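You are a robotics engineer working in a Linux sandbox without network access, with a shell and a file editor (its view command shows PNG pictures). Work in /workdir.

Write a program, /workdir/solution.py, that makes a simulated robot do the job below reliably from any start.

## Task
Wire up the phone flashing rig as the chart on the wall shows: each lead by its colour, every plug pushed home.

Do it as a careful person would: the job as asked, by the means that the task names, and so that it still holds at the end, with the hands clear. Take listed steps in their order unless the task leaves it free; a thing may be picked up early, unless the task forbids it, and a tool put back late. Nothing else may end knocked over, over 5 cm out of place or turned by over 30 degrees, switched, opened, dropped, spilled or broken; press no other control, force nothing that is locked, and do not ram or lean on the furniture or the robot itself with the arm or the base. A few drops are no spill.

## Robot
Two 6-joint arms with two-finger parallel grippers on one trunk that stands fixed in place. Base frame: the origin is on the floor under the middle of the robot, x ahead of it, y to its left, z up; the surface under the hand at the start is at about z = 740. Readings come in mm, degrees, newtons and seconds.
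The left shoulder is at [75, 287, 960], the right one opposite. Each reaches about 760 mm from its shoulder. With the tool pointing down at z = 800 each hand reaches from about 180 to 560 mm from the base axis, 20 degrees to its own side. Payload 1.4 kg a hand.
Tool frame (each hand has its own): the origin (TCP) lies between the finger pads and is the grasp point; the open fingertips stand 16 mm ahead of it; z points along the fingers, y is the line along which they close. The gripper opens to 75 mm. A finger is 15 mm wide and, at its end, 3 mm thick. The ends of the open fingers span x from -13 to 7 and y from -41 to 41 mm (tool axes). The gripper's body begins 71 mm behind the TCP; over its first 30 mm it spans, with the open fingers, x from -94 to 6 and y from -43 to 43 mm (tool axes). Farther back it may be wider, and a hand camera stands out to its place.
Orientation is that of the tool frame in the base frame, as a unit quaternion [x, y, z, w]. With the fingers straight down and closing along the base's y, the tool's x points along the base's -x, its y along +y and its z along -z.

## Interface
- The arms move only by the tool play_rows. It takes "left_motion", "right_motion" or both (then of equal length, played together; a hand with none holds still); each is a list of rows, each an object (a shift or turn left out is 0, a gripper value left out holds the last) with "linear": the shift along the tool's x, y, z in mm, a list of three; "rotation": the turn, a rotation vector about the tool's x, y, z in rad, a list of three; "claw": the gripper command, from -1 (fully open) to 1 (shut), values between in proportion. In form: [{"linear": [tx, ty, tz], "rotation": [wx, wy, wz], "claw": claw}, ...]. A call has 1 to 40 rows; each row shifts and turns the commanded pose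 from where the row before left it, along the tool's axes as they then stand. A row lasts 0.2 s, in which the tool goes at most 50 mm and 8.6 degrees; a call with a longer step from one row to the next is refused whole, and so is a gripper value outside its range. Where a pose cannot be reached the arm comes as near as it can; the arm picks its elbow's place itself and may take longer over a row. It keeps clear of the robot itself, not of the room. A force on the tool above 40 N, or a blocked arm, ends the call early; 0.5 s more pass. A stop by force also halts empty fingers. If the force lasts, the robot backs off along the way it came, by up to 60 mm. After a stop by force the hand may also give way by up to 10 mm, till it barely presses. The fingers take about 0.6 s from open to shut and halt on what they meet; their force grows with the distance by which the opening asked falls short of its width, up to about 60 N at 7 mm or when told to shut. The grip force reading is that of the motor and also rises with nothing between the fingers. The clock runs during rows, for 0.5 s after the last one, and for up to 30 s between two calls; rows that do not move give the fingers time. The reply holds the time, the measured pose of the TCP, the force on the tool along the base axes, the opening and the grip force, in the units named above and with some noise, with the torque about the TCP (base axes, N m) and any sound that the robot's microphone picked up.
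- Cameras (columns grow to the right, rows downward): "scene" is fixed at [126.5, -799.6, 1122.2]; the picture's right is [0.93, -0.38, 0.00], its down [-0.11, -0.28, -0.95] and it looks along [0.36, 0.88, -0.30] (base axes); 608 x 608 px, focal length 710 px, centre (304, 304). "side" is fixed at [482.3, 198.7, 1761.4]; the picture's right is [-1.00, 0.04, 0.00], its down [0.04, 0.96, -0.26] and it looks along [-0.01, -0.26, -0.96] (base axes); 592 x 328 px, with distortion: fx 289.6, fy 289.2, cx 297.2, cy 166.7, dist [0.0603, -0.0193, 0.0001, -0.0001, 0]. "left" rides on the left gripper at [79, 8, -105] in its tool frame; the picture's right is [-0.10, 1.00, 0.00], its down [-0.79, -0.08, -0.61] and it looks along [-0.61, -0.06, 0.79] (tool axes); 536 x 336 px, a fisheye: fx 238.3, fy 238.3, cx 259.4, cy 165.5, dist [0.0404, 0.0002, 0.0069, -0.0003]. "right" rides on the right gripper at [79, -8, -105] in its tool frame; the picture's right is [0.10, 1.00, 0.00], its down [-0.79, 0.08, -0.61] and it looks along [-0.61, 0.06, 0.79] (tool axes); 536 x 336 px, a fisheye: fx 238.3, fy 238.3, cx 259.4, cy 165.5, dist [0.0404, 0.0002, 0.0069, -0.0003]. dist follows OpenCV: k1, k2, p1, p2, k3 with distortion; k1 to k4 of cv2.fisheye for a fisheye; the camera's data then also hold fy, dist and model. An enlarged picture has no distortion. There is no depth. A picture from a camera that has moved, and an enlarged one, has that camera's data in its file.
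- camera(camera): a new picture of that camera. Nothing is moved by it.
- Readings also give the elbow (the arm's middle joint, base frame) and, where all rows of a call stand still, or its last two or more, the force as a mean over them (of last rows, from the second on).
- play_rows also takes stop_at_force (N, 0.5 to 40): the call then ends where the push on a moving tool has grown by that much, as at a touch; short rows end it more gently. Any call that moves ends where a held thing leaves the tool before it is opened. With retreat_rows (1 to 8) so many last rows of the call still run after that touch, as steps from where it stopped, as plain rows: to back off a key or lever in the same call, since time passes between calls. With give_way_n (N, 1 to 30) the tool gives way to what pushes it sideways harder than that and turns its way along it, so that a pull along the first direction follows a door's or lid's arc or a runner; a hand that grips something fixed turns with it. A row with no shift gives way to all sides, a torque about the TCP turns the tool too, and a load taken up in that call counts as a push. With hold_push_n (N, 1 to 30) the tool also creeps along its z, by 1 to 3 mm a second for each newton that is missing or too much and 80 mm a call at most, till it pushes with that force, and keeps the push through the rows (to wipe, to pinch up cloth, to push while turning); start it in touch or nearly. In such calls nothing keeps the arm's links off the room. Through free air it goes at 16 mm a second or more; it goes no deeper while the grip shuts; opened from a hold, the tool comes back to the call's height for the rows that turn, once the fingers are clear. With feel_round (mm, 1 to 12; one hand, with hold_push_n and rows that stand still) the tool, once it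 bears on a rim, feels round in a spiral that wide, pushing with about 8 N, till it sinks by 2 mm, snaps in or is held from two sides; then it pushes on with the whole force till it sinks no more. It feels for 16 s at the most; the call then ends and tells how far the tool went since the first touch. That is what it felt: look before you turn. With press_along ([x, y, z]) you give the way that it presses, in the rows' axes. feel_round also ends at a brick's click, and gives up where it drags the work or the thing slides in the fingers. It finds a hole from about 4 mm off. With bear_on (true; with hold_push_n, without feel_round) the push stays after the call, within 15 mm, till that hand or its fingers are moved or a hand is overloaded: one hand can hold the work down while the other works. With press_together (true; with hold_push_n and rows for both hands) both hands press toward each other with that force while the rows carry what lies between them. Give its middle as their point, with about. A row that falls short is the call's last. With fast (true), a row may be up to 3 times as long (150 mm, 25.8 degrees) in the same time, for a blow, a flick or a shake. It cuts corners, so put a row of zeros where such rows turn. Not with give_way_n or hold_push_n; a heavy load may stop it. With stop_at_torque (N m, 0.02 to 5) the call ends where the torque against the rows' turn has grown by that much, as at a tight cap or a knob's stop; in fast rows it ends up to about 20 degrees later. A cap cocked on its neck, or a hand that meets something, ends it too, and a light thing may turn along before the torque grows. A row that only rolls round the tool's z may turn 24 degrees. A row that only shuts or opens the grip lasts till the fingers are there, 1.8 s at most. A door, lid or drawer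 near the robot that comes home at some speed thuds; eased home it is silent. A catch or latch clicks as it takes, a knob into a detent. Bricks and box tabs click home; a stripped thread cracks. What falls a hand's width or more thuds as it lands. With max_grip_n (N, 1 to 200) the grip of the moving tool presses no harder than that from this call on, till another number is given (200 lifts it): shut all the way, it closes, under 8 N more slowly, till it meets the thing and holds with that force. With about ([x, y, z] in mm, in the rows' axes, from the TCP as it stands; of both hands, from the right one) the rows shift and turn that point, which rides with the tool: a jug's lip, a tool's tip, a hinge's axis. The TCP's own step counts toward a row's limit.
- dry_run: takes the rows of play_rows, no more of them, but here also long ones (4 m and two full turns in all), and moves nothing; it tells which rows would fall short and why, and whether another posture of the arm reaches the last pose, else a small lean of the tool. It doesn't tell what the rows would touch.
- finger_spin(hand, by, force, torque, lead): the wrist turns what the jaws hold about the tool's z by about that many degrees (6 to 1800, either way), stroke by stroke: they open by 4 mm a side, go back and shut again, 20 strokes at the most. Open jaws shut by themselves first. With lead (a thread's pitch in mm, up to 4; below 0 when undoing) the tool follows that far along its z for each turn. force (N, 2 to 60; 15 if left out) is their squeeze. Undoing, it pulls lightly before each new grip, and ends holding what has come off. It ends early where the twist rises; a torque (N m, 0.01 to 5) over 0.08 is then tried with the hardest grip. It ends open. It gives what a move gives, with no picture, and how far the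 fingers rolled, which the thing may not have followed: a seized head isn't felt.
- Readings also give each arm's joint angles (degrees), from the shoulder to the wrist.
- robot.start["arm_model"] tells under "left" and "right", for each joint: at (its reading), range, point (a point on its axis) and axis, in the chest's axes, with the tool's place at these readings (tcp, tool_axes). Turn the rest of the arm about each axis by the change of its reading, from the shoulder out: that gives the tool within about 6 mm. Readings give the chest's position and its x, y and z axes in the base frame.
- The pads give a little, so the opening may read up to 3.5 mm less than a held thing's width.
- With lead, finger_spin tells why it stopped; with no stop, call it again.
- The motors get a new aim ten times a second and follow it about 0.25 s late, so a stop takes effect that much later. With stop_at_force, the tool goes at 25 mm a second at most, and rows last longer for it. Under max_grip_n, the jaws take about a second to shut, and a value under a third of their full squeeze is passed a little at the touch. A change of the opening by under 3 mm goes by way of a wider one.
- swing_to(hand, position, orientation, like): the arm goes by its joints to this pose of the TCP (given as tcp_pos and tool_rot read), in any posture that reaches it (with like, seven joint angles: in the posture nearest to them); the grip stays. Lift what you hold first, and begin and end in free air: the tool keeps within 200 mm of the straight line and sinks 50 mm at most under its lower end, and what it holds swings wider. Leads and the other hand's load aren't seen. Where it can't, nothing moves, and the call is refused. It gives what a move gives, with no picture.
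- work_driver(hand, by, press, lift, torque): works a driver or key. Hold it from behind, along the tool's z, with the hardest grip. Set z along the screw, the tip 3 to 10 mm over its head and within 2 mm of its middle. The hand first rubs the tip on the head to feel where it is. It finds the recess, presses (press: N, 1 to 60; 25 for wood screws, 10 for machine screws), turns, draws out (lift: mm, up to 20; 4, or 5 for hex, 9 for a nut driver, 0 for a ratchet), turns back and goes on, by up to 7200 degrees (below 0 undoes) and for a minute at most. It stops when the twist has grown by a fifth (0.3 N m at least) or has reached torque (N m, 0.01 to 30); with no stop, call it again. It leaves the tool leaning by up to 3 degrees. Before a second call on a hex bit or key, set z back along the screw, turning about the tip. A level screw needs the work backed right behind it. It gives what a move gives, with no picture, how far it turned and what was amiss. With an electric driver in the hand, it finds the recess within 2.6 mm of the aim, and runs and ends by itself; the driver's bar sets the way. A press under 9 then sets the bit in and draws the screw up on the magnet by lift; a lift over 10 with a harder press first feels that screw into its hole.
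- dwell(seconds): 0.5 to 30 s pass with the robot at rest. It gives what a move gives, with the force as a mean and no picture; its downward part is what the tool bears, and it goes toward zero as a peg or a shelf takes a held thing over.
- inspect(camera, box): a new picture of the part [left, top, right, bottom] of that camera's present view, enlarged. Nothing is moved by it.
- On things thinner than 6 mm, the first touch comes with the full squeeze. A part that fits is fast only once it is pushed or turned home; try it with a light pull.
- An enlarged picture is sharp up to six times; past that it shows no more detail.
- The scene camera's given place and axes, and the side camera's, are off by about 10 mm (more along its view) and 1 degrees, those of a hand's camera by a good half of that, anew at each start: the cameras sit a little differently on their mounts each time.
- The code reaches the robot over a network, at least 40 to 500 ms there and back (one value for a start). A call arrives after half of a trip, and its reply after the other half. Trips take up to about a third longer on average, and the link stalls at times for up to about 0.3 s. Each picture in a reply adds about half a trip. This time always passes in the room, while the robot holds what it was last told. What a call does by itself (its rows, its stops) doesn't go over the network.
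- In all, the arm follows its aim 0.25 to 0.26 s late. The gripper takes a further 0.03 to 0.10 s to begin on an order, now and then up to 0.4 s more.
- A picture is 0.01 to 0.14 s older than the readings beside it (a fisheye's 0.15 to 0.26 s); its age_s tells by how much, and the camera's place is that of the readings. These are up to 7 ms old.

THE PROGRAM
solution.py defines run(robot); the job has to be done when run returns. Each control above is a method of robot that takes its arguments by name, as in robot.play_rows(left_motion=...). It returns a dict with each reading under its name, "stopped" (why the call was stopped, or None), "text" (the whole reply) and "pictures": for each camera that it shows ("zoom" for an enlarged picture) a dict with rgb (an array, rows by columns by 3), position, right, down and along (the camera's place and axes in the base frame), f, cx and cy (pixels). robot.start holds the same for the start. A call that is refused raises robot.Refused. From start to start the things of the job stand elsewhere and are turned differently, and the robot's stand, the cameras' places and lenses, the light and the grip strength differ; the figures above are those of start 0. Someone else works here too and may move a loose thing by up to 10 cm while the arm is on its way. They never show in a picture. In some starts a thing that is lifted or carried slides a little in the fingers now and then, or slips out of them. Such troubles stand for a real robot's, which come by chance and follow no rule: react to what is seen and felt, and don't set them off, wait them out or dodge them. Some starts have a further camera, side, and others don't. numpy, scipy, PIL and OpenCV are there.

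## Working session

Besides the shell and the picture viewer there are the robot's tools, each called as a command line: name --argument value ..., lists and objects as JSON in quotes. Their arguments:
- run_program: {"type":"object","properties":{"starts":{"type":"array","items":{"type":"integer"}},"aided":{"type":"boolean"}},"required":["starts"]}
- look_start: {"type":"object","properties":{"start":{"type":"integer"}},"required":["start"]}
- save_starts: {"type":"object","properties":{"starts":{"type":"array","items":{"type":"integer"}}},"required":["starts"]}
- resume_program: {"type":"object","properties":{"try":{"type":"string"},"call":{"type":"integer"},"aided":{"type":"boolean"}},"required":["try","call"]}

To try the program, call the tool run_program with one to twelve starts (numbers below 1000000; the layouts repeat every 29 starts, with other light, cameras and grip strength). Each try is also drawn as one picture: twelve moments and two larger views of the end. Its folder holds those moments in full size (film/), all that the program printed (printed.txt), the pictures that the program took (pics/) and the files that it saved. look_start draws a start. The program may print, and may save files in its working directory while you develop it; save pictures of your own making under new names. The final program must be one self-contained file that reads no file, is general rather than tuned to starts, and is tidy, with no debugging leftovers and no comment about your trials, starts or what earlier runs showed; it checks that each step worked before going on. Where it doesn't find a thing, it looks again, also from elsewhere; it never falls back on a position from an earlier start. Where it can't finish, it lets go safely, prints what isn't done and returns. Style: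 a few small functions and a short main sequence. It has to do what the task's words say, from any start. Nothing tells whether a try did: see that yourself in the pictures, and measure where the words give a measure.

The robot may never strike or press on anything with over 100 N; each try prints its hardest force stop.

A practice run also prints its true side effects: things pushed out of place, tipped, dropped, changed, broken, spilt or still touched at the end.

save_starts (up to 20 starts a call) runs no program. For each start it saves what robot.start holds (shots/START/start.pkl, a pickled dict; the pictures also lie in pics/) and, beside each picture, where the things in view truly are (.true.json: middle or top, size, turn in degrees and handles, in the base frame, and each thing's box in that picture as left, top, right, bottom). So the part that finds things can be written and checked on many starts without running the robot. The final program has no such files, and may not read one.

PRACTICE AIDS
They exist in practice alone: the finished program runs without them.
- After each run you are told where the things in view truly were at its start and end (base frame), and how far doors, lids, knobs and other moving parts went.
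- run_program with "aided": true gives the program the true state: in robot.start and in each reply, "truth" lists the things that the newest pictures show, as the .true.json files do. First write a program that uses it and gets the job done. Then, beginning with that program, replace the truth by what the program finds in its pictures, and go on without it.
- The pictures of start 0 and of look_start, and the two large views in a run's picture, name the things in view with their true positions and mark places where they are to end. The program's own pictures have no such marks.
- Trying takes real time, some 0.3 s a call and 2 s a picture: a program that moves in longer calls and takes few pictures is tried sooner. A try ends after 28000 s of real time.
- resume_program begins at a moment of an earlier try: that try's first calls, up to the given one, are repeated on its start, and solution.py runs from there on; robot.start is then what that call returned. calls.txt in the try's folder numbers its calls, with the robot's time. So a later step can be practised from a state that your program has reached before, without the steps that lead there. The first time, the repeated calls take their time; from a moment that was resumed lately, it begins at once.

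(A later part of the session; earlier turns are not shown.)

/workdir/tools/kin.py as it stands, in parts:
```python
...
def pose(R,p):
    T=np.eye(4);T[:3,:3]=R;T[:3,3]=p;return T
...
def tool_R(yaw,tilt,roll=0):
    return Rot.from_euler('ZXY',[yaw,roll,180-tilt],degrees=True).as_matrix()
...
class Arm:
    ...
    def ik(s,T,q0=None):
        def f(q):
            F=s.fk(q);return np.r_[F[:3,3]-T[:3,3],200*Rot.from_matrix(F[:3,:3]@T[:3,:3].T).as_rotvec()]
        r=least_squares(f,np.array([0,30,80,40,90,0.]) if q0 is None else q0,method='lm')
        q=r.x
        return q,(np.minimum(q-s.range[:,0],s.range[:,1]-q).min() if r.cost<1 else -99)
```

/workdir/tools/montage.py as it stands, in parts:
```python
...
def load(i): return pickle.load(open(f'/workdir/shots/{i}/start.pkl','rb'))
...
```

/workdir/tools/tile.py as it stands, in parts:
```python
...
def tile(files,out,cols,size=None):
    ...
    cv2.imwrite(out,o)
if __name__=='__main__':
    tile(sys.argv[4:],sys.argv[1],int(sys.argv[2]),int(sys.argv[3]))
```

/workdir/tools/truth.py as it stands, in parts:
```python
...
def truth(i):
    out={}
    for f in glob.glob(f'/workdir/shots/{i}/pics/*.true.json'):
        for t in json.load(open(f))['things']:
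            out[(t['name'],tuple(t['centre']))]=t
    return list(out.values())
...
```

```bash
cd /workdir; cat > /tmp/t.py <<'E'
import sys; sys.path.insert(0,'/workdir/tools')
from kin import *; from truth import truth
np.set_printoptions(precision=0,suppress=True,linewidth=200)
for i in (0,29,58,1003,1003%29,77777,77777%29,500018,500018%29):
    T=truth(i); s=pickle.load(open(f'/workdir/shots/{i}/start.pkl','rb'))
    print(i,list(s['pictures']),s['pictures']['scene']['position'],s['pictures']['left']['rgb'].shape,s['pictures']['left']['f'],' | '.join(f"{t['name'][:1]} {t['centre'][0]:.0f},{t['centre'][1]:.0f} {t['yaw']:.0f}" for t in sorted(T,key=lambda t:(t['name'],-t['centre'][1])) if 'lead' not in t['name'])[:150])
s=pickle.load(open('/workdir/shots/0/start.pkl','rb'))
A={k:Arm(s,k) for k in('left','right')}
W={('red',0):('current',32),('red',1):('bench',35),('orange',0):('current',-32),('orange',1):('phone',35),('white',0):('bench',-35),('white',1):('flashing',32),('green',0):('phone',-20),('green',1):('flashing',-32)}
for i in range(29):
    T=truth(i); out=[]
    for (c,k),(b,off) in W.items():
        p=sorted([t for t in T if t['name']==c+' plug'],key=lambda t:-t['centre'][1])[k]
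        B=[t for t in T if t['name'].startswith(b)]
        yaw=p['yaw']+90
        if (k==0)!=(np.sin(np.radians(yaw))>0): yaw+=180
        m=[]
        for a in A.values():
            m1=a.ik(pose(tool_R(yaw,35),np.array(p['centre'])+[0,0,10]))[1]
            m2=a.ik(pose(tool_R(B[0]['yaw']+90,35),np.array([B[0]['centre'][0]-80,B[0]['centre'][1]+off,800])))[1] if B else 99
            m.append((m1,m2))
        if max(min(x) for x in m)<8: out.append(f"{c}{k} {p['centre'][:2]} {yaw:.0f} L{m[0][0]:.0f}/{m[0][1]:.0f} R{m[1][0]:.0f}/{m[1][1]:.0f}")
    print(i,out)
E
python3 /tmp/t.py
```

```text
0 ['scene', 'right', 'left', 'side'] [ 126. -800. 1122.] (336, 536, 3) 238.3 b 559,35 -90 | c 560,186 -86 | f 550,-313 -107 | g 338,238 -13 | g 279,-251 174 | o 336,334 -1 | o 328,-160 179 | p 546,-128 -86 | r 410,248 2 | r 437
29 ['scene', 'right', 'left', 'side'] [  36. -766. 1122.] (336, 536, 3) 238.3 b 559,35 -90 | c 560,186 -86 | f 550,-313 -107 | g 338,238 -13 | g 279,-251 174 | o 336,334 -1 | o 328,-160 179 | p 546,-128 -86 | r 410,248 2 | r 437
58 ['scene', 'right', 'left', 'side'] [ 122. -664. 1421.] (336, 536, 3) 238.3 b 559,35 -90 | c 560,186 -86 | f 550,-313 -107 | g 338,238 -13 | g 279,-251 174 | o 336,334 -1 | o 328,-160 179 | p 546,-128 -86 | r 410,248 2 | r 437
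1003 ['scene', 'right', 'left', 'side'] [ 243. -781. 1205.] (336, 536, 3) 238.3 b 559,85 -90 | c 556,261 -79 | f 559,-253 -93 | g 322,210 -21 | g 289,-262 163 | o 385,402 -9 | o 261,-61 131 | p 536,-88 -86 | r 444,260 1 | r 449,-2
17 ['scene', 'right', 'left', 'side'] [  62. -746. 1162.] (336, 536, 3) 238.3 b 559,85 -90 | c 556,261 -79 | f 559,-253 -93 | g 322,210 -21 | g 289,-262 163 | o 385,402 -9 | o 261,-61 131 | p 536,-88 -86 | r 444,260 1 | r 449,-2
77777 ['scene', 'right', 'left', 'side'] [ 100.  224. 2151.] (336, 536, 3) 238.3 b 559,85 -90 | c 570,250 -90 | f 553,-260 -89 | g 274,292 -4 | g 239,-198 176 | o 314,308 7 | o 376,-182 -173 | p 559,-90 -90 | r 444,373 -1 | r 424,-
28 ['scene', 'right', 'left', 'side'] [ 231.  274. 1748.] (336, 536, 3) 238.3 b 559,85 -90 | c 569,251 -90 | f 553,-260 -89 | g 274,292 -4 | g 239,-198 176 | o 314,308 7 | o 376,-182 -173 | p 559,-90 -90 | r 444,373 -1 | r 424,-
500018 ['scene', 'right', 'left', 'side'] [  64. -786. 1084.] (336, 536, 3) 238.3 b 559,35 -90 | c 560,186 -86 | f 550,-313 -107 | g 338,238 -13 | g 279,-251 174 | o 336,334 -1 | o 328,-160 179 | p 546,-128 -86 | r 410,248 2 | r 437
0 ['scene', 'right', 'left', 'side'] [ 126. -800. 1122.] (336, 536, 3) 238.3 b 559,35 -90 | c 560,186 -86 | f 550,-313 -107 | g 338,238 -13 | g 279,-251 174 | o 336,334 -1 | o 328,-160 179 | p 546,-128 -86 | r 410,248 2 | r 437
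0 ['red0 [410.0, 248.0] 92 L5/57 R-99/-99', 'green1 [279.0, -251.0] 264 L50/-99 R-9/52']
1 ['green0 [313.0, 218.0] 84 L-0/41 R-185/68', 'green1 [265.0, -272.0] 264 L44/-99 R-5/54']
2 ['white0 [409.0, 231.0] 91 L3/64 R-99/53']
3 ['red1 [436.0, -259.0] 267 L-99/69 R7/63']
4 ['white0 [412.0, 254.0] 91 L7/69 R-99/59', 'white1 [420.0, -238.0] -89 L-99/-99 R7/51']
5 ['red0 [384.0, 266.0] 94 L4/59 R-99/-99', 'red1 [443.0, -217.0] 262 L-99/69 R-5/63']
6 ['red1 [495.0, -183.0] 265 L-99/61 R-4/64', 'orange0 [476.0, 180.0] 92 L-2/99 R-99/99']
7 ['red1 [444.0, -261.0] 254 L-99/66 R-7/52']
8 ['orange0 [379.0, 181.0] 90 L-6/56 R54/-99', 'white1 [390.0, -210.0] 269 L37/-99 R-2/52']
9 ['white1 [470.0, -225.0] -90 L-99/-99 R6/75', 'green1 [372.0, -112.0] -90 L66/-99 R-16/68']
10 ['green1 [434.0, -214.0] 262 L-99/-99 R-6/51']
11 ['green1 [329.0, -288.0] 264 L-99/-99 R3/69']
12 ['red1 [440.0, -176.0] 259 L-99/61 R-14/38', 'orange0 [300.0, 318.0] 98 L7/51 R-99/-99']
13 ['green1 [297.0, -140.0] 267 L69/-99 R-23/57']
14 []
15 ['white0 [423.0, 214.0] 91 L1/67 R-99/62', 'green1 [282.0, -247.0] 266 L52/-99 R-8/48']
16 ['green0 [316.0, 295.0] 93 L8/41 R-99/68', 'green1 [340.0, -196.0] -88 L57/-99 R-5/50']
17 ['red1 [449.0, -234.0] -89 L-99/66 R8/33', 'green1 [289.0, -262.0] 253 L31/-99 R-16/53']
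18 ['orange0 [322.0, 306.0] 98 L5/54 R-99/-99']
19 ['white1 [420.0, -173.0] 267 L43/-99 R-7/52', 'green1 [329.0, -194.0] 266 L58/-99 R-13/50']
20 ['green1 [239.0, -271.0] 266 L50/-99 R-7/49']
21 ['red1 [483.0, -193.0] 269 L-99/68 R1/59', 'orange1 [380.0, -248.0] 255 L-99/-99 R-10/74']
22 ['red1 [426.0, -215.0] -89 L-99/66 R3/33']
23 ['red0 [395.0, 259.0] 96 L1/59 R-99/-99', 'orange1 [303.0, -264.0] 260 L30/-99 R-8/62']
24 ['white1 [316.0, -200.0] 265 L58/-99 R-14/54']
25 ['white0 [416.0, 249.0] 94 L3/67 R-99/50', 'green1 [310.0, -210.0] -87 L58/-99 R-5/52']
26 ['white1 [457.0, -99.0] -84 L56/-99 R-5/73', 'green0 [405.0, 257.0] 111 L-14/62 R-99/65']
27 ['white0 [447.0, 204.0] 88 L4/69 R-99/55']
28 ['orange0 [314.0, 308.0] 97 L6/59 R-99/-99', 'white0 [353.0, 276.0] 102 L-4/69 R-99/59', 'green1 [239.0, -198.0] 266 L66/-99 R-23/52']
```

```bash
cd /workdir; cat > tools/dev.py <<'E'
import numpy as np, pickle, cv2
from scipy.spatial.transform import Rotation as Rot
from scipy.optimize import least_squares
np.set_printoptions(precision=1,suppress=True,linewidth=200)
def pose(R,p):
    T=np.eye(4);T[:3,:3]=R;T[:3,3]=p;return T
def rv(v): return Rot.from_rotvec(v).as_matrix()
def tool_R(yaw,tilt,roll=0):
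    return Rot.from_euler('ZXY',[yaw,roll,180-tilt],degrees=True).as_matrix()
def project(pic,P):
    R=np.array([pic['right'],pic['down'],pic['along']]);c=(np.atleast_2d(P)-pic['position'])@R.T
    r=np.hypot(c[:,0],c[:,1])+1e-9
    if pic.get('model')=='fisheye':
        t=np.arctan2(r,c[:,2]);k=pic['dist'];s=t*(1+k[0]*t**2+k[1]*t**4+k[2]*t**6+k[3]*t**8)/r
    else: s=1/c[:,2]
    return c[:,:2]*s[:,None]*pic['f']+[pic['cx'],pic['cy']]
LOG=[]
class Hand:
    def __init__(s,robot,side):
        s.robot,s.side,s.r=robot,side,robot.start
    @property
    def T(s): return pose(Rot.from_quat(s.r[s.side+'_tool_rot']).as_matrix(),s.r[s.side+'_tcp_pos'])
    def play(s,rows,**kw):
        s.r=s.robot.play_rows(**{s.side+'_motion':rows},**kw)
        if s.r['stopped']: print('STOP',s.r['stopped'])
        return s.r
    def rows(s,T,step=30,turn=7):
        A=s.T;w=Rot.from_matrix(A[:3,:3].T@T[:3,:3]).as_rotvec();d=T[:3,3]-A[:3,3]
        n=int(max(1,np.ceil(np.linalg.norm(d)/step),np.ceil(np.degrees(np.linalg.norm(w))/turn)))
        return [{'linear':((A[:3,:3]@rv(w*i/n)).T@d/n).tolist(),'rotation':(w/n).tolist()} for i in range(n)]
    def go(s,T,step=30,n=1,**kw):
        for i in range(n): s.play(s.rows(T,step),**kw)
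        return s.r
    def grip(s,gap,**kw): return s.play([{'claw':float(1-2*gap/75)}],**kw)
    def log(s,p,tag):
        LOG.append(dict(tag=tag,side=s.side,pic=p,T=s.T,r={k:v for k,v in s.r.items() if k not in('pictures','text')}));return p
    def look(s,tag=''): return s.log(s.robot.camera(camera=s.side)['pictures'][s.side],tag)
    def zoom(s,box,tag=''): return s.log(s.robot.inspect(camera=s.side,box=[int(b) for b in box])['pictures']['zoom'],tag)
def save(robot): pickle.dump(dict(log=LOG,start={k:v for k,v in robot.start.items() if k!='pictures'}),open('log.pkl','wb'))
E
cat tools/dev.py > solution.py; cat >> solution.py <<'E'
def run(robot):
    tr={t['name']:t for t in robot.start['truth']}
    L,R=Hand(robot,'left'),Hand(robot,'right')
    L.go(pose(tool_R(0,20),[330,330,950]))
    for h,names in((R,['flashing unit','phone cradle','bench supply']),(L,['current meter','bench supply','phone cradle'])):
        for n in names:
            t=tr[n];yaw=t['yaw']+90;B=pose(rv([0,0,np.radians(yaw)]),[*t['centre'][:2],740]);d=t['size'][1]/2
            h.go(B@pose(tool_R(0,35),[-d-90,0,130]),n=1);h.play([{}]);h.look(n)
            h.go(B@pose(tool_R(0,45),[-d-40,0,70]),n=2);h.play([{}]);h.look(n)
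            h.zoom([150,50,370,270],n)
            h.go(B@pose(tool_R(0,35),[-d-30,-30,40]),n=2);h.play([{}]);h.look(n)
            h.go(B@pose(tool_R(0,35),[-d-90,0,130]),n=1)
        if h is R:
            h.go(pose(tool_R(0,20),[330,-330,950]))
    save(robot)
E
```

```text
(no output)
```

run_program --starts '[1]' --aided true

```text
start 1: the program ran to its end; ended at 63 s after 80 calls; force stops 0; side effects: none; picture: runs/006_start1/film.png
truly, at the start (base frame, mm): red lead middle [441.0, 160.0, 742.0]; red plug middle [468.0, 396.0, 745.0], turned -24.0 degrees; red plug middle [450.0, -84.0, 745.0], turned 177.0 degrees; orange lead middle [419.0, 31.0, 744.0]; orange plug middle [481.0, 266.0, 745.0], turned -3.0 degrees; orange plug middle [363.0, -203.0, 745.0], turned 178.0 degrees; white lead middle [432.0, -79.0, 742.0]; white plug middle [402.0, 165.0, 745.0], turned 5.0 degrees; white plug middle [457.0, -323.0, 744.0], turned -172.0 degrees; green lead middle [289.0, -26.0, 742.0]; green plug middle [313.0, 218.0, 744.0], turned -6.0 degrees; green plug middle [265.0, -272.0, 745.0], turned 174.0 degrees; bench supply middle [559.0, 85.0, 795.0], turned -90.0 degrees; current meter middle [563.0, 257.0, 788.0], turned -94.0 degrees; phone cradle middle [559.0, -90.0, 776.0], turned -90.0 degrees; flashing unit middle [562.0, -255.0, 783.0], turned -95.0 degrees
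truly, at the end (base frame, mm): red lead middle [441.0, 160.0, 742.0]; red plug middle [468.0, 396.0, 745.0], turned -24.0 degrees; red plug middle [450.0, -84.0, 745.0], turned 177.0 degrees; orange lead middle [419.0, 31.0, 744.0]; orange plug middle [481.0, 266.0, 745.0], turned -3.0 degrees; orange plug middle [363.0, -203.0, 745.0], turned 178.0 degrees; white lead middle [432.0, -79.0, 742.0]; white plug middle [402.0, 165.0, 745.0], turned 5.0 degrees; white plug middle [457.0, -323.0, 744.0], turned -172.0 degrees; green lead middle [289.0, -26.0, 742.0]; green plug middle [313.0, 218.0, 744.0], turned -6.0 degrees; green plug middle [265.0, -272.0, 745.0], turned 174.0 degrees; phone cradle middle [559.0, -90.0, 776.0], turned -90.0 degrees; bench supply middle [559.0, 85.0, 795.0], turned -90.0 degrees; flashing unit middle [562.0, -255.0, 783.0], turned -95.0 degrees; current meter middle [563.0, 257.0, 788.0], turned -94.0 degrees
```

```bash
cd /workdir; ls runs/006_start1; cat > /tmp/t.py <<'E'
import sys; sys.path.insert(0,'/workdir/tools')
from dev import *; from tile import tile
L=pickle.load(open('/workdir/runs/006_start1/log.pkl','rb'))['log']
ims=[l['pic']['rgb'][::-1,::-1,::-1] for l in L]
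tile([ims[i] for i in (0,1,3,4,5,7,12,13,15)],'/workdir/view/a.png',3)
tile([ims[i] for i in (2,6,10,14)],'/workdir/view/b.png',2)
E
python3 /tmp/t.py
```

```text
calls.txt
film
film.png
log.pkl
pics
printed.txt
solution.py
```

View /workdir/view/a.png

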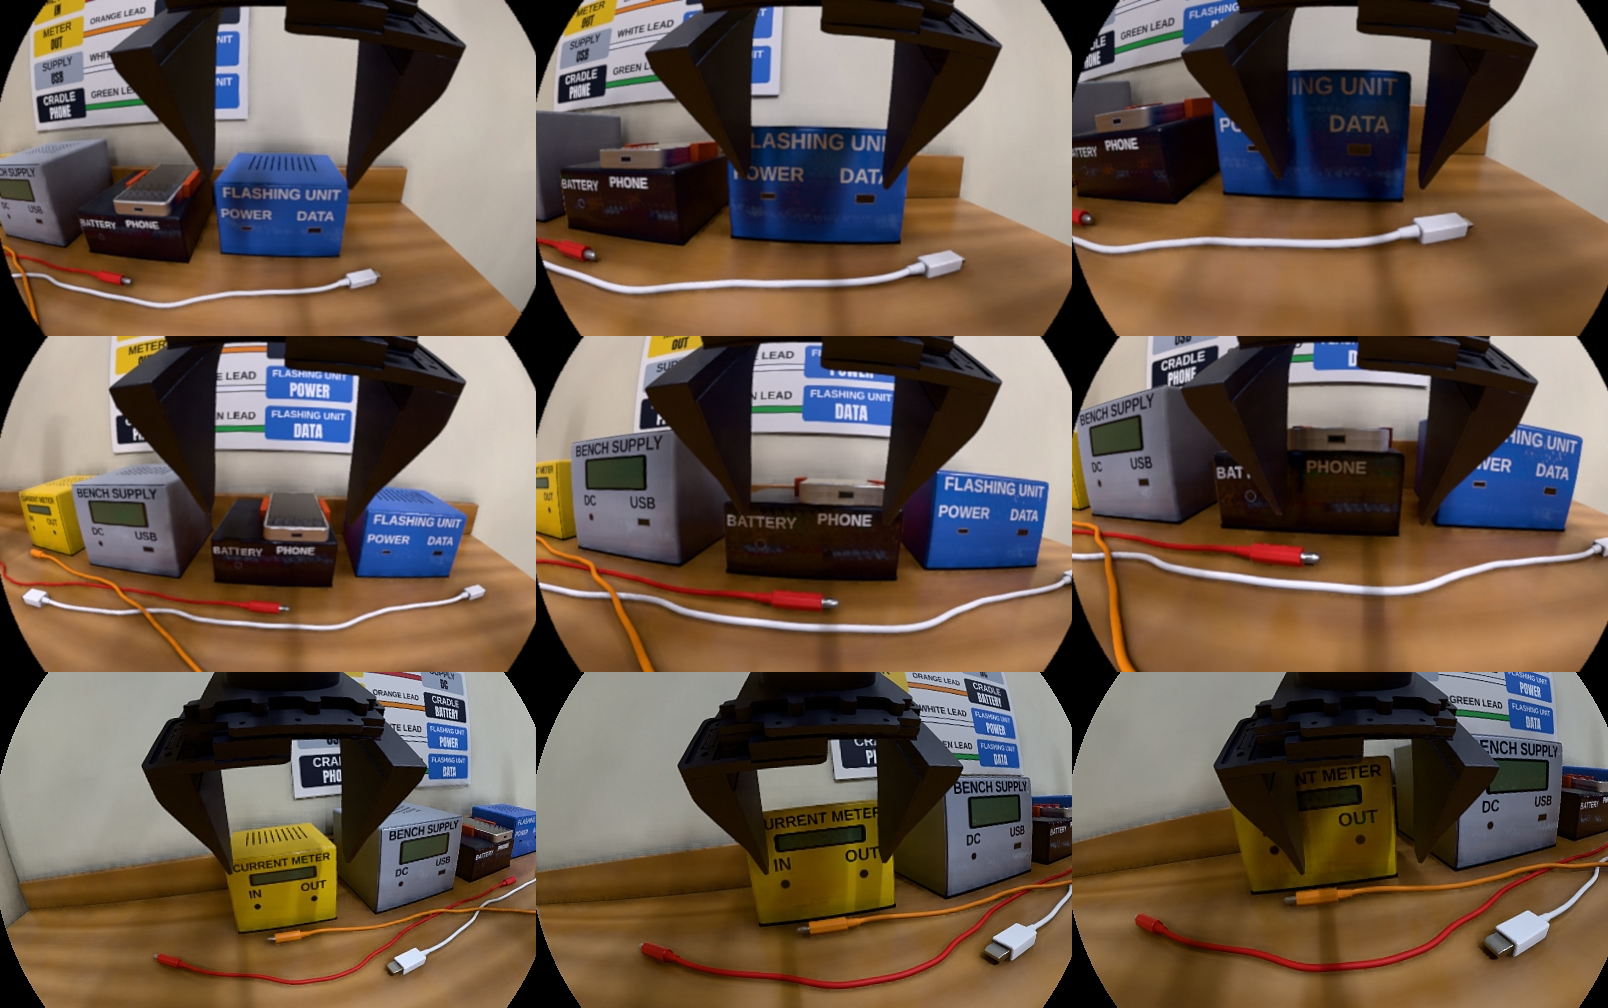

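View /workdir/view/b.png

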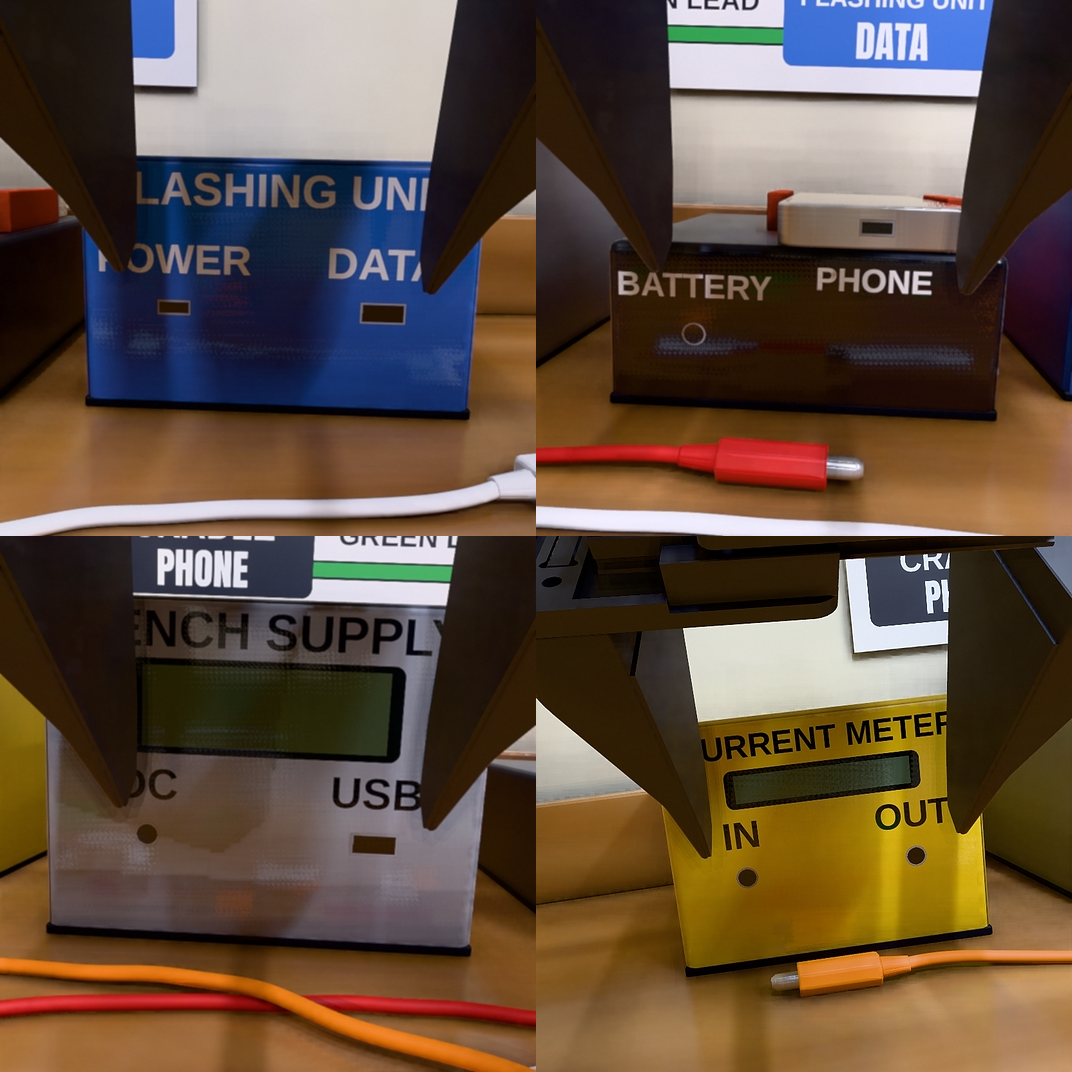

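```bash
cd /workdir; cat > /tmp/t.py <<'E'
import sys; sys.path.insert(0,'/workdir/tools')
from dev import *; from tile import tile
import glob
np.set_printoptions(precision=2,suppress=True,linewidth=200)
ims=[]
for i in list(range(29))+[29,58,1003,77777,500018]:
    s=pickle.load(open(f'/workdir/shots/{i}/start.pkl','rb'));o=[]
    for side in('left','right'):
        p=s['pictures'][side];R=Rot.from_quat(s[side+'_tool_rot']).as_matrix()
        o.append(f"{(R.T@(p['position']-s[side+'_tcp_pos'])).round()} {R.T@p['along']} f{p['f']} {p['cx']} {p['cy']} {p['rgb'].shape[:2]}")
    if i<8 or i>28: print(i,*o)
    if i<8:
        for side in('left','right'):
            p=s['pictures'][side];R=Rot.from_quat(s[side+'_tool_rot']).as_matrix()
            im=p['rgb'][:,:,::-1].copy()
            for u in project(p,np.array([[-3,37.5,16],[-3,-37.5,16],[0,0,0]])@R.T+s[side+'_tcp_pos']): cv2.circle(im,tuple(np.round(u).astype(int)),2,(0,255,255),-1)
            ims.append(im[::-1,::-1][:260,100:440])
tile(ims,'/workdir/view/a.png',4)
E
python3 /tmp/t.py
```

```text
0 [  79.    8. -104.] [-0.61 -0.06  0.79] f238.3 259.4 165.5 (336, 536) [  78.   -7. -105.] [-0.61  0.06  0.79] f238.3 259.4 165.5 (336, 536)
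1 [  80.    7. -104.] [-0.61 -0.06  0.79] f238.3 259.4 165.5 (336, 536) [  80.   -8. -105.] [-0.61  0.06  0.79] f238.3 259.4 165.5 (336, 536)
2 [  80.    8. -104.] [-0.61 -0.06  0.79] f238.3 259.4 165.5 (336, 536) [  79.   -7. -105.] [-0.61  0.06  0.79] f238.3 259.4 165.5 (336, 536)
3 [  80.    8. -104.] [-0.61 -0.06  0.79] f238.3 259.4 165.5 (336, 536) [  79.   -7. -105.] [-0.61  0.06  0.79] f238.3 259.4 165.5 (336, 536)
4 [  79.    7. -104.] [-0.61 -0.06  0.79] f238.3 259.4 165.5 (336, 536) [  79.   -9. -105.] [-0.61  0.06  0.79] f238.3 259.4 165.5 (336, 536)
5 [  79.    8. -104.] [-0.61 -0.06  0.79] f238.3 259.4 165.5 (336, 536) [  79.   -8. -105.] [-0.61  0.06  0.79] f238.3 259.4 165.5 (336, 536)
6 [  79.    8. -104.] [-0.61 -0.06  0.79] f238.3 259.4 165.5 (336, 536) [  78.   -8. -105.] [-0.61  0.06  0.79] f238.3 259.4 165.5 (336, 536)
7 [  79.    7. -104.] [-0.61 -0.06  0.79] f238.3 259.4 165.5 (336, 536) [  80.   -8. -105.] [-0.61  0.06  0.79] f238.3 259.4 165.5 (336, 536)
29 [  80.    8. -104.] [-0.61 -0.06  0.79] f238.3 259.4 165.5 (336, 536) [  78.   -7. -105.] [-0.61  0.06  0.79] f238.3 259.4 165.5 (336, 536)
58 [  79.    8. -104.] [-0.61 -0.06  0.79] f238.3 259.4 165.5 (336, 536) [  78.   -7. -105.] [-0.61  0.06  0.79] f238.3 259.4 165.5 (336, 536)
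1003 [  79.    7. -104.] [-0.61 -0.06  0.79] f238.3 259.4 165.5 (336, 536) [  79.   -9. -105.] [-0.61  0.06  0.79] f238.3 259.4 165.5 (336, 536)
77777 [  79.    8. -104.] [-0.61 -0.06  0.79] f238.3 259.4 165.5 (336, 536) [  78.   -7. -105.] [-0.61  0.06  0.79] f238.3 259.4 165.5 (336, 536)
500018 [  79.    8. -104.] [-0.61 -0.06  0.79] f238.3 259.4 165.5 (336, 536) [  78.   -8. -105.] [-0.61  0.06  0.79] f238.3 259.4 165.5 (336, 536)
```

View /workdir/view/a.png

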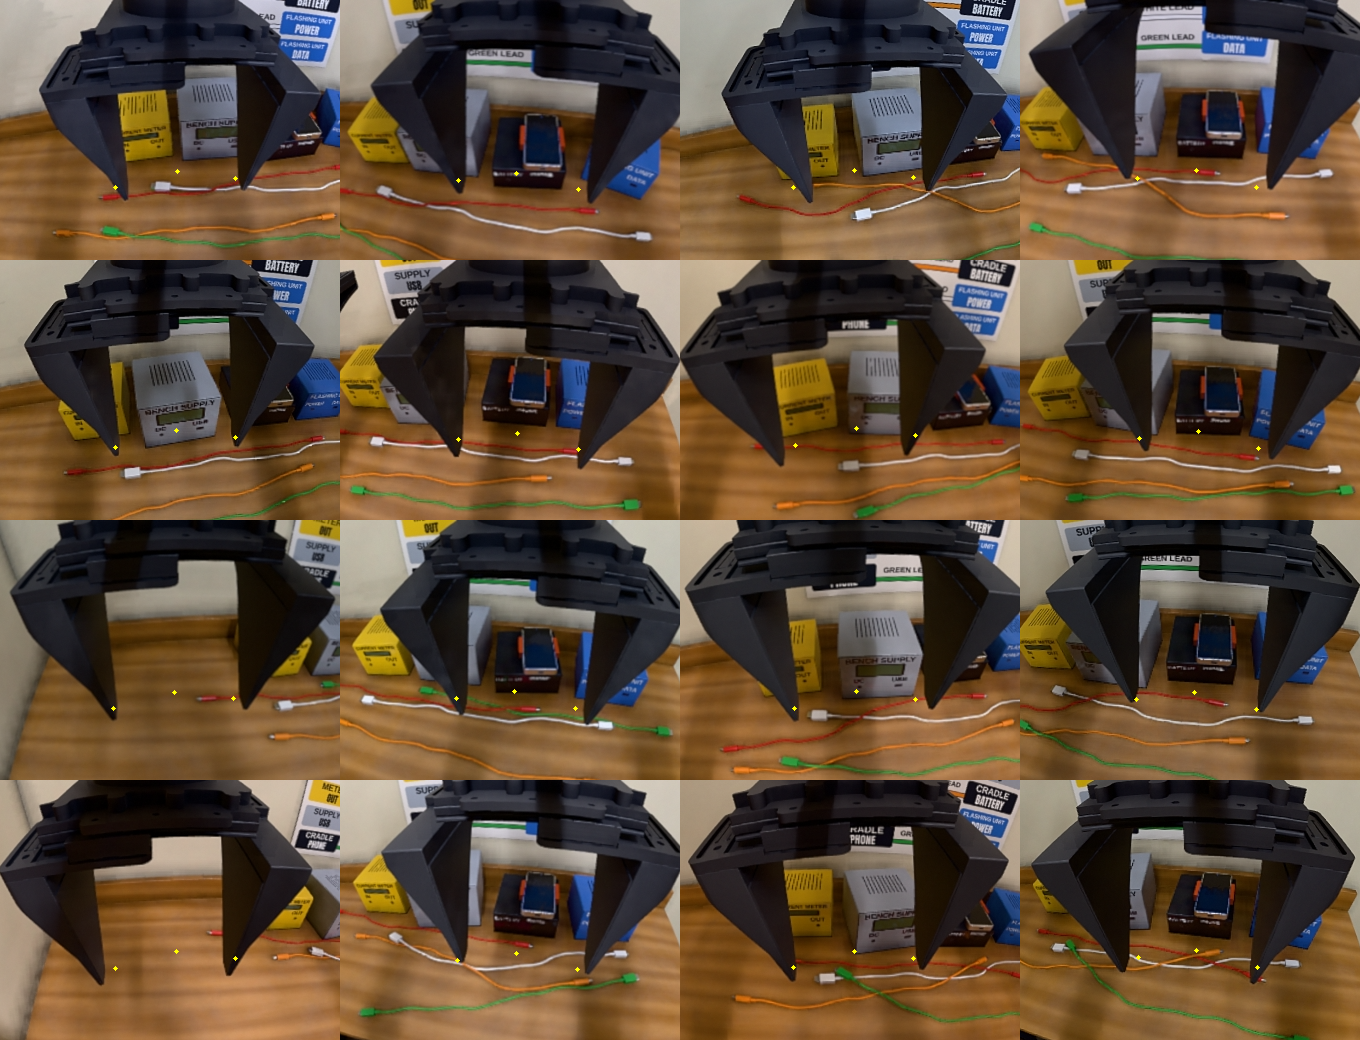

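```bash
cd /workdir; cat tools/dev.py > solution.py; cat >> solution.py <<'E'
def zoom_at(h,P,half,tag):
    p=h.look(tag);u=project(p,P)[0];u=np.clip(u,half,[535-half,335-half])
    return h.zoom([u[0]-half,u[1]-half,u[0]+half,u[1]+half],tag)
def run(robot):
    tr={t['name']:t for t in robot.start['truth']}
    L,R=Hand(robot,'left'),Hand(robot,'right')
    L.go(pose(tool_R(0,20),[330,400,950]))
    rng=np.random.default_rng(1)
    for h,names in((R,['flashing unit','phone cradle','bench supply']),(L,['current meter','bench supply','phone cradle'])):
        sg=1 if h is L else -1
        h.go(pose(tool_R(0,60),[420,sg*400,960]))
        for g in (75,45,15):
            h.grip(g);h.play([{}]);h.zoom([140,90,380,330],'finger')
        h.grip(75)
        for n in names:
            t=tr[n];yaw=t['yaw']+90;B=pose(rv([0,0,np.radians(yaw)]),[*t['centre'][:2],740]);d=t['size'][1]/2
            C=(B@[-d,0,45,1])[:3]
            h.go(B@pose(tool_R(0,55),[-d-50,0,135]),n=1);h.play([{}]);zoom_at(h,C,100,n)
            for k in range(3):
                yw=rng.uniform(-35,35);ti=rng.uniform(25,50)
                h.go(B@pose(tool_R(yw,ti,rng.uniform(-20,20)),[-d-70-rng.uniform(0,50),-yw*2,140+rng.uniform(0,40)]),n=1);h.play([{}]);zoom_at(h,C,100,n)
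        if h is R:
            h.go(pose(tool_R(0,20),[330,-400,950]))
    save(robot)
E
```

```text
(no output)
```

run_program --starts '[1,16]' --aided true

```text
start 1: the program ran to its end; ended at 85 s after 120 calls; force stops 0; side effects: none; picture: runs/007_start1/film.png
truly, at the start (base frame, mm): red lead middle [441.0, 160.0, 742.0]; red plug middle [468.0, 396.0, 745.0], turned -24.0 degrees; red plug middle [450.0, -84.0, 745.0], turned 177.0 degrees; orange lead middle [419.0, 31.0, 744.0]; orange plug middle [481.0, 266.0, 745.0], turned -3.0 degrees; orange plug middle [363.0, -203.0, 745.0], turned 178.0 degrees; white lead middle [432.0, -79.0, 742.0]; white plug middle [402.0, 165.0, 745.0], turned 5.0 degrees; white plug middle [457.0, -323.0, 744.0], turned -172.0 degrees; green lead middle [289.0, -26.0, 742.0]; green plug middle [313.0, 218.0, 744.0], turned -6.0 degrees; green plug middle [265.0, -272.0, 745.0], turned 174.0 degrees; bench supply middle [559.0, 85.0, 795.0], turned -90.0 degrees; current meter middle [563.0, 257.0, 788.0], turned -94.0 degrees; phone cradle middle [559.0, -90.0, 776.0], turned -90.0 degrees; flashing unit middle [562.0, -255.0, 783.0], turned -95.0 degrees
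truly, at the end (base frame, mm): red lead middle [441.0, 160.0, 742.0]; red plug middle [468.0, 396.0, 745.0], turned -24.0 degrees; red plug middle [450.0, -84.0, 745.0], turned 177.0 degrees; orange lead middle [419.0, 31.0, 744.0]; orange plug middle [481.0, 266.0, 745.0], turned -3.0 degrees; orange plug middle [363.0, -203.0, 745.0], turned 178.0 degrees; white lead middle [432.0, -79.0, 742.0]; white plug middle [402.0, 165.0, 745.0], turned 5.0 degrees; white plug middle [457.0, -323.0, 744.0], turned -172.0 degrees; green lead middle [289.0, -26.0, 742.0]; green plug middle [313.0, 218.0, 744.0], turned -6.0 degrees; green plug middle [265.0, -272.0, 745.0], turned 174.0 degrees; phone cradle middle [559.0, -90.0, 776.0], turned -90.0 degrees; bench supply middle [559.0, 85.0, 795.0], turned -90.0 degrees; flashing unit middle [562.0, -255.0, 783.0], turned -95.0 degrees; current meter middle [563.0, 257.0, 788.0], turned -94.0 degrees

start 16: the program ran to its end; ended at 87 s after 120 calls; force stops 0; side effects: none; picture: runs/007_start16/film.png
truly, at the start (base frame, mm): red lead middle [428.0, 158.0, 742.0]; red plug middle [387.0, 401.0, 745.0], turned 9.0 degrees; red plug middle [463.0, -86.0, 745.0], turned -171.0 degrees; orange lead middle [363.0, 33.0, 746.0]; orange plug middle [424.0, 271.0, 745.0], turned 161.0 degrees; orange plug middle [295.0, -204.0, 745.0], turned -21.0 degrees; white lead middle [414.0, -68.0, 742.0]; white plug middle [406.0, 178.0, 745.0], turned 2.0 degrees; white plug middle [417.0, -312.0, 744.0], turned -180.0 degrees; green lead middle [327.0, 51.0, 742.0]; green plug middle [316.0, 295.0, 744.0], turned 3.0 degrees; green plug middle [340.0, -196.0, 745.0], turned -178.0 degrees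; bench supply middle [559.0, 85.0, 795.0], turned -90.0 degrees; current meter middle [563.0, 241.0, 788.0], turned -90.0 degrees; phone cradle middle [559.0, -90.0, 776.0], turned -90.0 degrees; flashing unit middle [546.0, -257.0, 783.0], turned -87.0 degrees
truly, at the end (base frame, mm): red lead middle [428.0, 158.0, 742.0]; red plug middle [387.0, 401.0, 745.0], turned 9.0 degrees; red plug middle [463.0, -86.0, 745.0], turned -171.0 degrees; orange lead middle [363.0, 33.0, 746.0]; orange plug middle [424.0, 271.0, 745.0], turned 161.0 degrees; orange plug middle [295.0, -204.0, 745.0], turned -21.0 degrees; white lead middle [414.0, -68.0, 742.0]; white plug middle [406.0, 178.0, 745.0], turned 2.0 degrees; white plug middle [417.0, -312.0, 744.0], turned -180.0 degrees; green lead middle [327.0, 51.0, 742.0]; green plug middle [340.0, -196.0, 745.0], turned -178.0 degrees; phone cradle middle [559.0, -90.0, 776.0], turned -90.0 degrees; bench supply middle [559.0, 85.0, 795.0], turned -90.0 degrees; flashing unit middle [546.0, -257.0, 783.0], turned -87.0 degrees; current meter middle [563.0, 241.0, 788.0], turned -90.0 degrees
```

```bash
cd /workdir; cat > /tmp/t.py <<'E'
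import sys; sys.path.insert(0,'/workdir/tools')
from dev import *; from tile import tile
L=pickle.load(open('/workdir/runs/007_start16/log.pkl','rb'))['log']
sel=[]
for n in ['current meter','bench supply','phone cradle','flashing unit']:
    i=[k for k,l in enumerate(L) if l['tag']==n and 'model' not in l['pic']][0]; sel.append(i)
print(sel)
tile([L[i]['pic']['rgb'][::-1,::-1,::-1] for i in sel+[1,28]],'/workdir/view/a.png',3)
E
python3 /tmp/t.py
```

```text
[31, 20, 12, 4]
```

View /workdir/view/a.png

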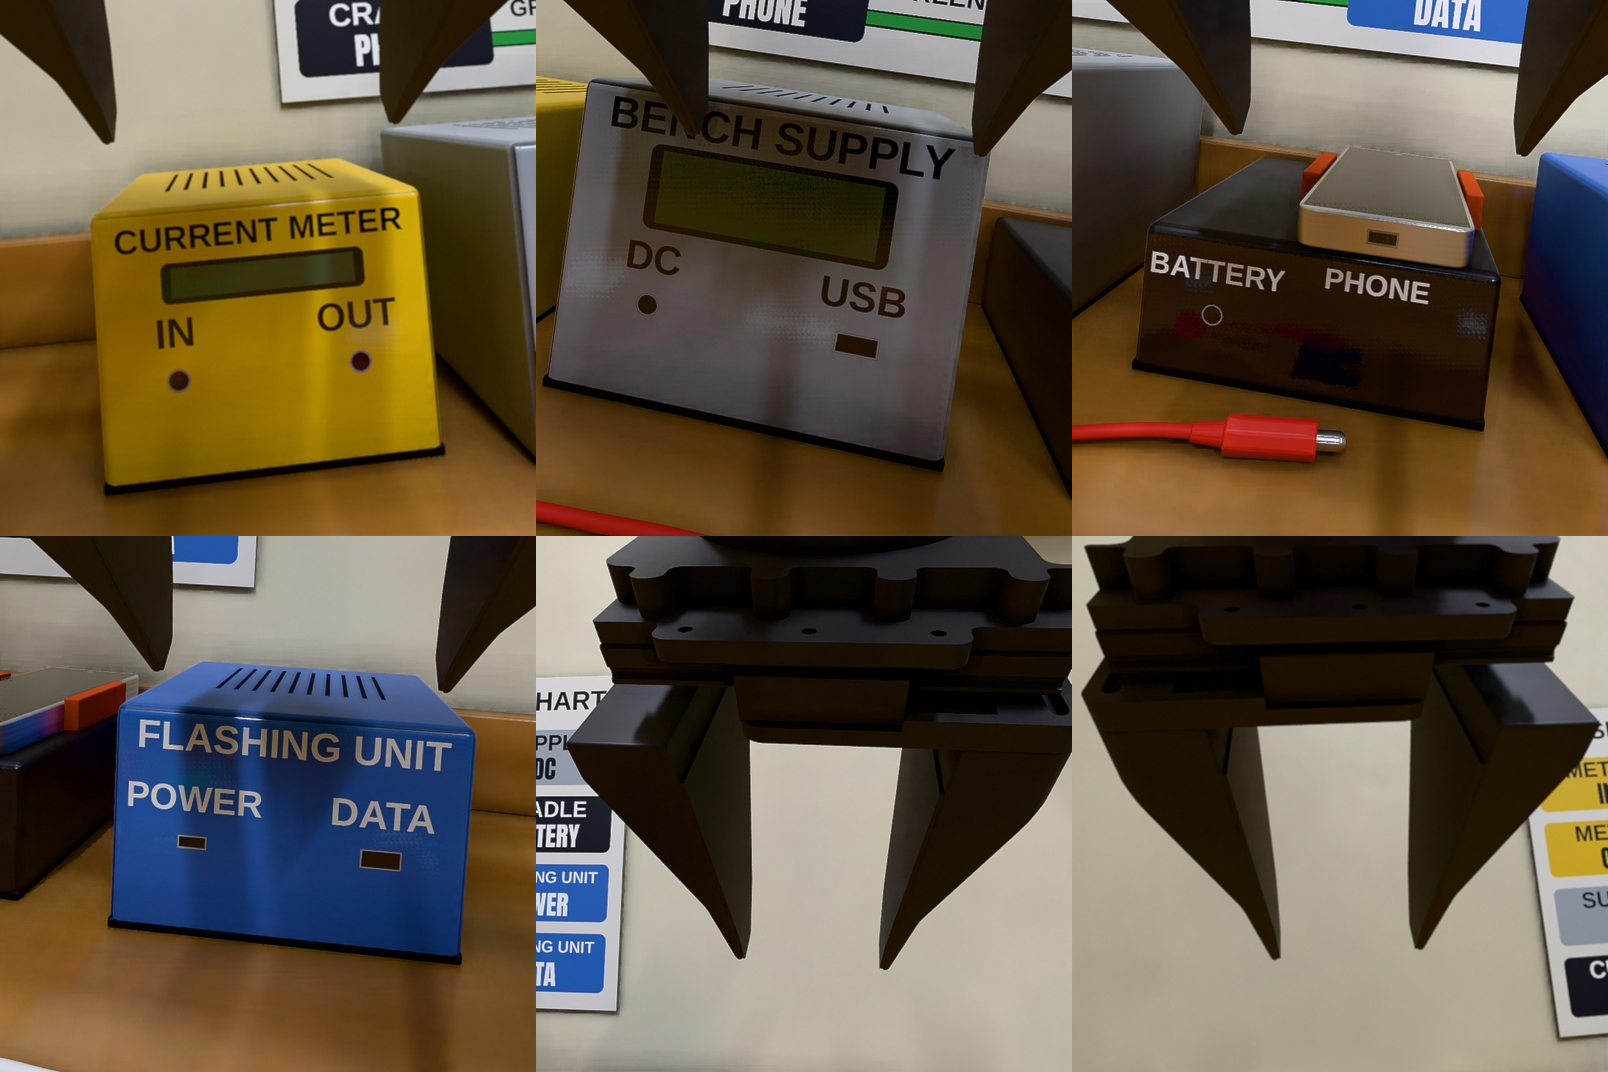

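```bash
cd /workdir; cat > tools/mktemp.py <<'E'
import sys; sys.path.insert(0,'/workdir/tools')
from dev import *; from tile import tile; from truth import truth
import json
SZ={'current meter':(120,120,95),'bench supply':(140,140,110),'phone cradle':(130,140,60),'flashing unit':(130,120,85)}
S=4;M=10
def camT(p): return pose(np.array([p['right'],p['down'],p['along']]).T,p['position'])
def K(p): return np.array([[p['f'],0,p['cx']],[0,p['f'],p['cy']],[0,0,1.]])
def proj(p,T,P):
    c=P@T[:3,:3].T+T[:3,3];return c[:,:2]/c[:,2:]*p['f']+[p['cx'],p['cy']]
def rect(p,T,n,m=M,s=S):
    w,_,h=SZ[n];y,z=np.meshgrid(w/2+m-np.arange((w+2*m)*s)/s,h+m+10-np.arange((h+2*m+10)*s)/s)
    u=proj(p,T,np.c_[0*y.ravel(),y.ravel(),z.ravel()]).reshape(*y.shape,2).astype(np.float32)
    return cv2.remap(p['rgb'],u,None,cv2.INTER_CUBIC)
def feat(im,n,s=S):
    g=np.log(im.astype(np.float32)[:,:,:2].mean(2)+12);return cv2.GaussianBlur(g,(0,0),.2*s)-cv2.GaussianBlur(g,(0,0),2.5*s)
def vec(T): return np.r_[Rot.from_matrix(T[:3,:3]).as_rotvec(),T[:3,3]]
def mat(v): return pose(rv(v[:3]),v[3:6])
def fit(p,T,P,u):
    r=least_squares(lambda x:(proj(p,T@mat(x*[.01,.01,.01,1,1,1]),P)-u).ravel(),np.zeros(6),loss='cauchy',f_scale=1.)
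    return T@mat(r.x*[.01,.01,.01,1,1,1]),np.linalg.norm(r.fun.reshape(-1,2),axis=1)
def patches(tf,n):
    w,_,h=SZ[n];out=[]
    for y in np.arange(-w/2+9,w/2-8,6):
        for z in np.arange(25,h-7,6):
            i,j=int((h+M+10-z)*S),int((w/2+M-y)*S);a=tf[i-6*S:i+6*S,j-6*S:j+6*S]
            gy,gx=np.gradient(a);e=np.linalg.eigvalsh([[np.mean(gx*gx),np.mean(gx*gy)],[np.mean(gx*gy),np.mean(gy*gy)]])[0]
            out.append((e,i,j))
    top=max(o[0] for o in out);return [(i,j) for e,i,j in out if e>.12*top]
def toP(ij,n):
    w,_,h=SZ[n];ij=np.atleast_2d(ij);return np.c_[0*ij[:,0],w/2+M-ij[:,1]/S,h+M+10-ij[:,0]/S]
def match(p,T,tf,n,pts,r):
    f=feat(rect(p,T,n),n);ids=[];q=[]
    for k,(i,j) in enumerate(pts):
        c=cv2.matchTemplate(f[i-6*S-r:i+6*S+r,j-6*S-r:j+6*S+r],tf[i-6*S:i+6*S,j-6*S:j+6*S],cv2.TM_CCOEFF_NORMED)
        _,v,_,(x,y)=cv2.minMaxLoc(c)
        if v>.75 and 0<x<2*r and 0<y<2*r:
            dx=(c[y,x-1]-c[y,x+1])/(2*(c[y,x-1]+c[y,x+1]-2*v));dy=(c[y-1,x]-c[y+1,x])/(2*(c[y-1,x]+c[y+1,x]-2*v))
            ids.append(k);q.append((i+y+dy-r,j+x+dx-r))
    return np.array(ids,int),(proj(p,T,toP(q,n)) if q else np.zeros((0,2)))
def boxT(start,n):
    t=[t for t in truth(start) if t['name']==n][0];return pose(rv([0,0,np.radians(t['yaw']+90)]),[*t['centre'][:2],740])@pose(np.eye(3),[-SZ[n][1]/2,0,0])
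def locate(p,T,tf,n,pts):
    w,_,h=SZ[n];best=(-1,)
    t=cv2.resize(tf[(M+12)*S:-(M+20)*S,(M+2)*S:-(M+2)*S],None,fx=.25,fy=.25,interpolation=cv2.INTER_AREA)
    for roll in(-6,-3,0,3,6):
      for dx in(-20,-10,0,10,20):
        T1=T@pose(rv([np.radians(roll),0,0]),[dx,0,0]);f=feat(rect(p,T1,n,60,1),n,1)
        _,v,_,(x,y)=cv2.minMaxLoc(cv2.matchTemplate(f,t,cv2.TM_CCOEFF_NORMED))
        if v>best[0]: best=(v,T1@pose(np.eye(3),[0,-(x-62),-(y-72)]))
    T=best[1]
    for r in(14,8,4):
        ids,u=match(p,T,tf,n,pts,r)
        if len(ids)<6: return None
        T,e=fit(p,T,toP(pts,n)[ids],u)
    return T,ids[e<2],u[e<2]
if __name__=='__main__':
    logs={s:pickle.load(open(f'/workdir/runs/007_start{s}/log.pkl','rb'))['log'] for s in(1,16)}
    clicks={'current meter':(31,[(92,219),(419,193),(441,453),(107,494)]),'bench supply':(20,[(50,82),(457,141),(406,470),(9,385)]),'phone cradle':(12,[(80,226),(428,277),(411,431),(62,369)]),'flashing unit':(4,[(120,172),(475,197),(460,428),(110,391)])}
    res={}
    for n,(i,c) in clicks.items():
        w,_,h=SZ[n];p=logs[16][i]['pic'];T=np.linalg.inv(camT(p))@boxT(16,n)
        if n=='phone cradle': h=58
        r=least_squares(lambda x:(proj(p,T@mat(x),np.array([[0,w/2,h-1],[0,-w/2,h-1],[0,-w/2,0],[0,w/2,0]]))-(535-np.array(c))).ravel(),np.zeros(6));T=T@mat(r.x);print(n,r.fun)
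        tf=feat(rect(p,T,n),n)
        for it in range(2):
            pts=patches(tf,n);P0=toP(pts,n);V=[]
            for s,L in logs.items():
                for k,l in enumerate(L):
                    if l['tag']==n and 'model' not in l['pic']:
                        o=locate(l['pic'],np.linalg.inv(camT(l['pic']))@boxT(s,n),tf,n,pts)
                        if o is not None and len(o[1])>8: V.append([s,k,l['pic'],*o])
            def warp(a):
                y,z=P0[:,1]/60,(P0[:,2]-50)/60;d=1+a[2]*y+a[3]*z
                return np.c_[0*y,60*y/d,50+60*((1+a[0])*z+a[1]*y)/d]
            def f(x): return np.concatenate([(proj(v[2],v[3]@mat(x[4+6*k:10+6*k]),warp(x)[v[4]])-v[5]).ravel() for k,v in enumerate(V)])
            r=least_squares(f,np.zeros(4+6*len(V)),loss='cauchy',x_scale='jac');print(len(V),[len(v[4]) for v in V],r.x[:4]*100,np.median(abs(r.fun)))
            for k,v in enumerate(V): v[3]=v[3]@mat(r.x[4+6*k:10+6*k])
            R=np.array([rect(v[2],v[3],n) for v in V]);tf=np.median([feat(a,n) for a in R],0).astype(np.float32)
        res[n]=dict(tf=tf,rgb=np.median(R,0).astype(np.uint8),V=[(v[0],v[1],v[3]) for v in V])
    pickle.dump(res,open('/workdir/tools/faces0.pkl','wb'))
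    tile([np.clip(r['rgb'][:,:,::-1]*1.5,0,255).astype(np.uint8) for r in res.values()],'/workdir/view/a.png',2)
E
time python3 tools/mktemp.py
```

```text
current meter [-0.4 -0.5 -0.   0.3 -0.2  0.1  0.6  0.2]
8 [50, 50, 50, 50, 50, 50, 50, 50] [ 0.1 -0.6 -0.4  0.1] 0.02656771260043911
8 [58, 58, 58, 58, 58, 58, 58, 58] [-0.  0.  0.  0.] 0.027879427654454503
bench supply [ 0.2  1.2  1.1 -1.  -1.   0.  -0.3 -0.1]
16 [61, 61, 59, 60, 61, 61, 61, 61, 61, 57, 60, 60, 60, 59, 59, 59] [0.1 0.2 0.2 0. ] 0.03096292607574469
16 [71, 71, 71, 71, 71, 71, 71, 71, 71, 68, 71, 71, 71, 71, 71, 71] [-0.1 -0.1 -0.  -0. ] 0.02928243007588094
phone cradle [ 1.1  1.9 -1.2  0.4  2.2 -0.4 -2.2 -2. ]
16 [38, 38, 38, 38, 38, 38, 38, 38, 38, 38, 38, 38, 38, 38, 38, 38] [ 0.4 -0.6 -0.2 -0.8] 0.055098173312089216
16 [41, 41, 41, 41, 39, 41, 41, 41, 41, 41, 41, 41, 41, 41, 41, 41] [-0.  -0.1 -0.   0.2] 0.04493754835337427
flashing unit [ 0.1  0.3 -0.  -0.   0.2 -0.1 -0.3 -0.2]
8 [100, 100, 100, 100, 100, 100, 100, 100] [ 0.6 -0.2 -0.1  0.5] 0.03391316136264777
8 [101, 101, 101, 101, 101, 101, 101, 101] [0.1 0.  0.  0. ] 0.024920146640212693
real	1m33.281s
user	2m15.347s
sys	0m2.552s
```

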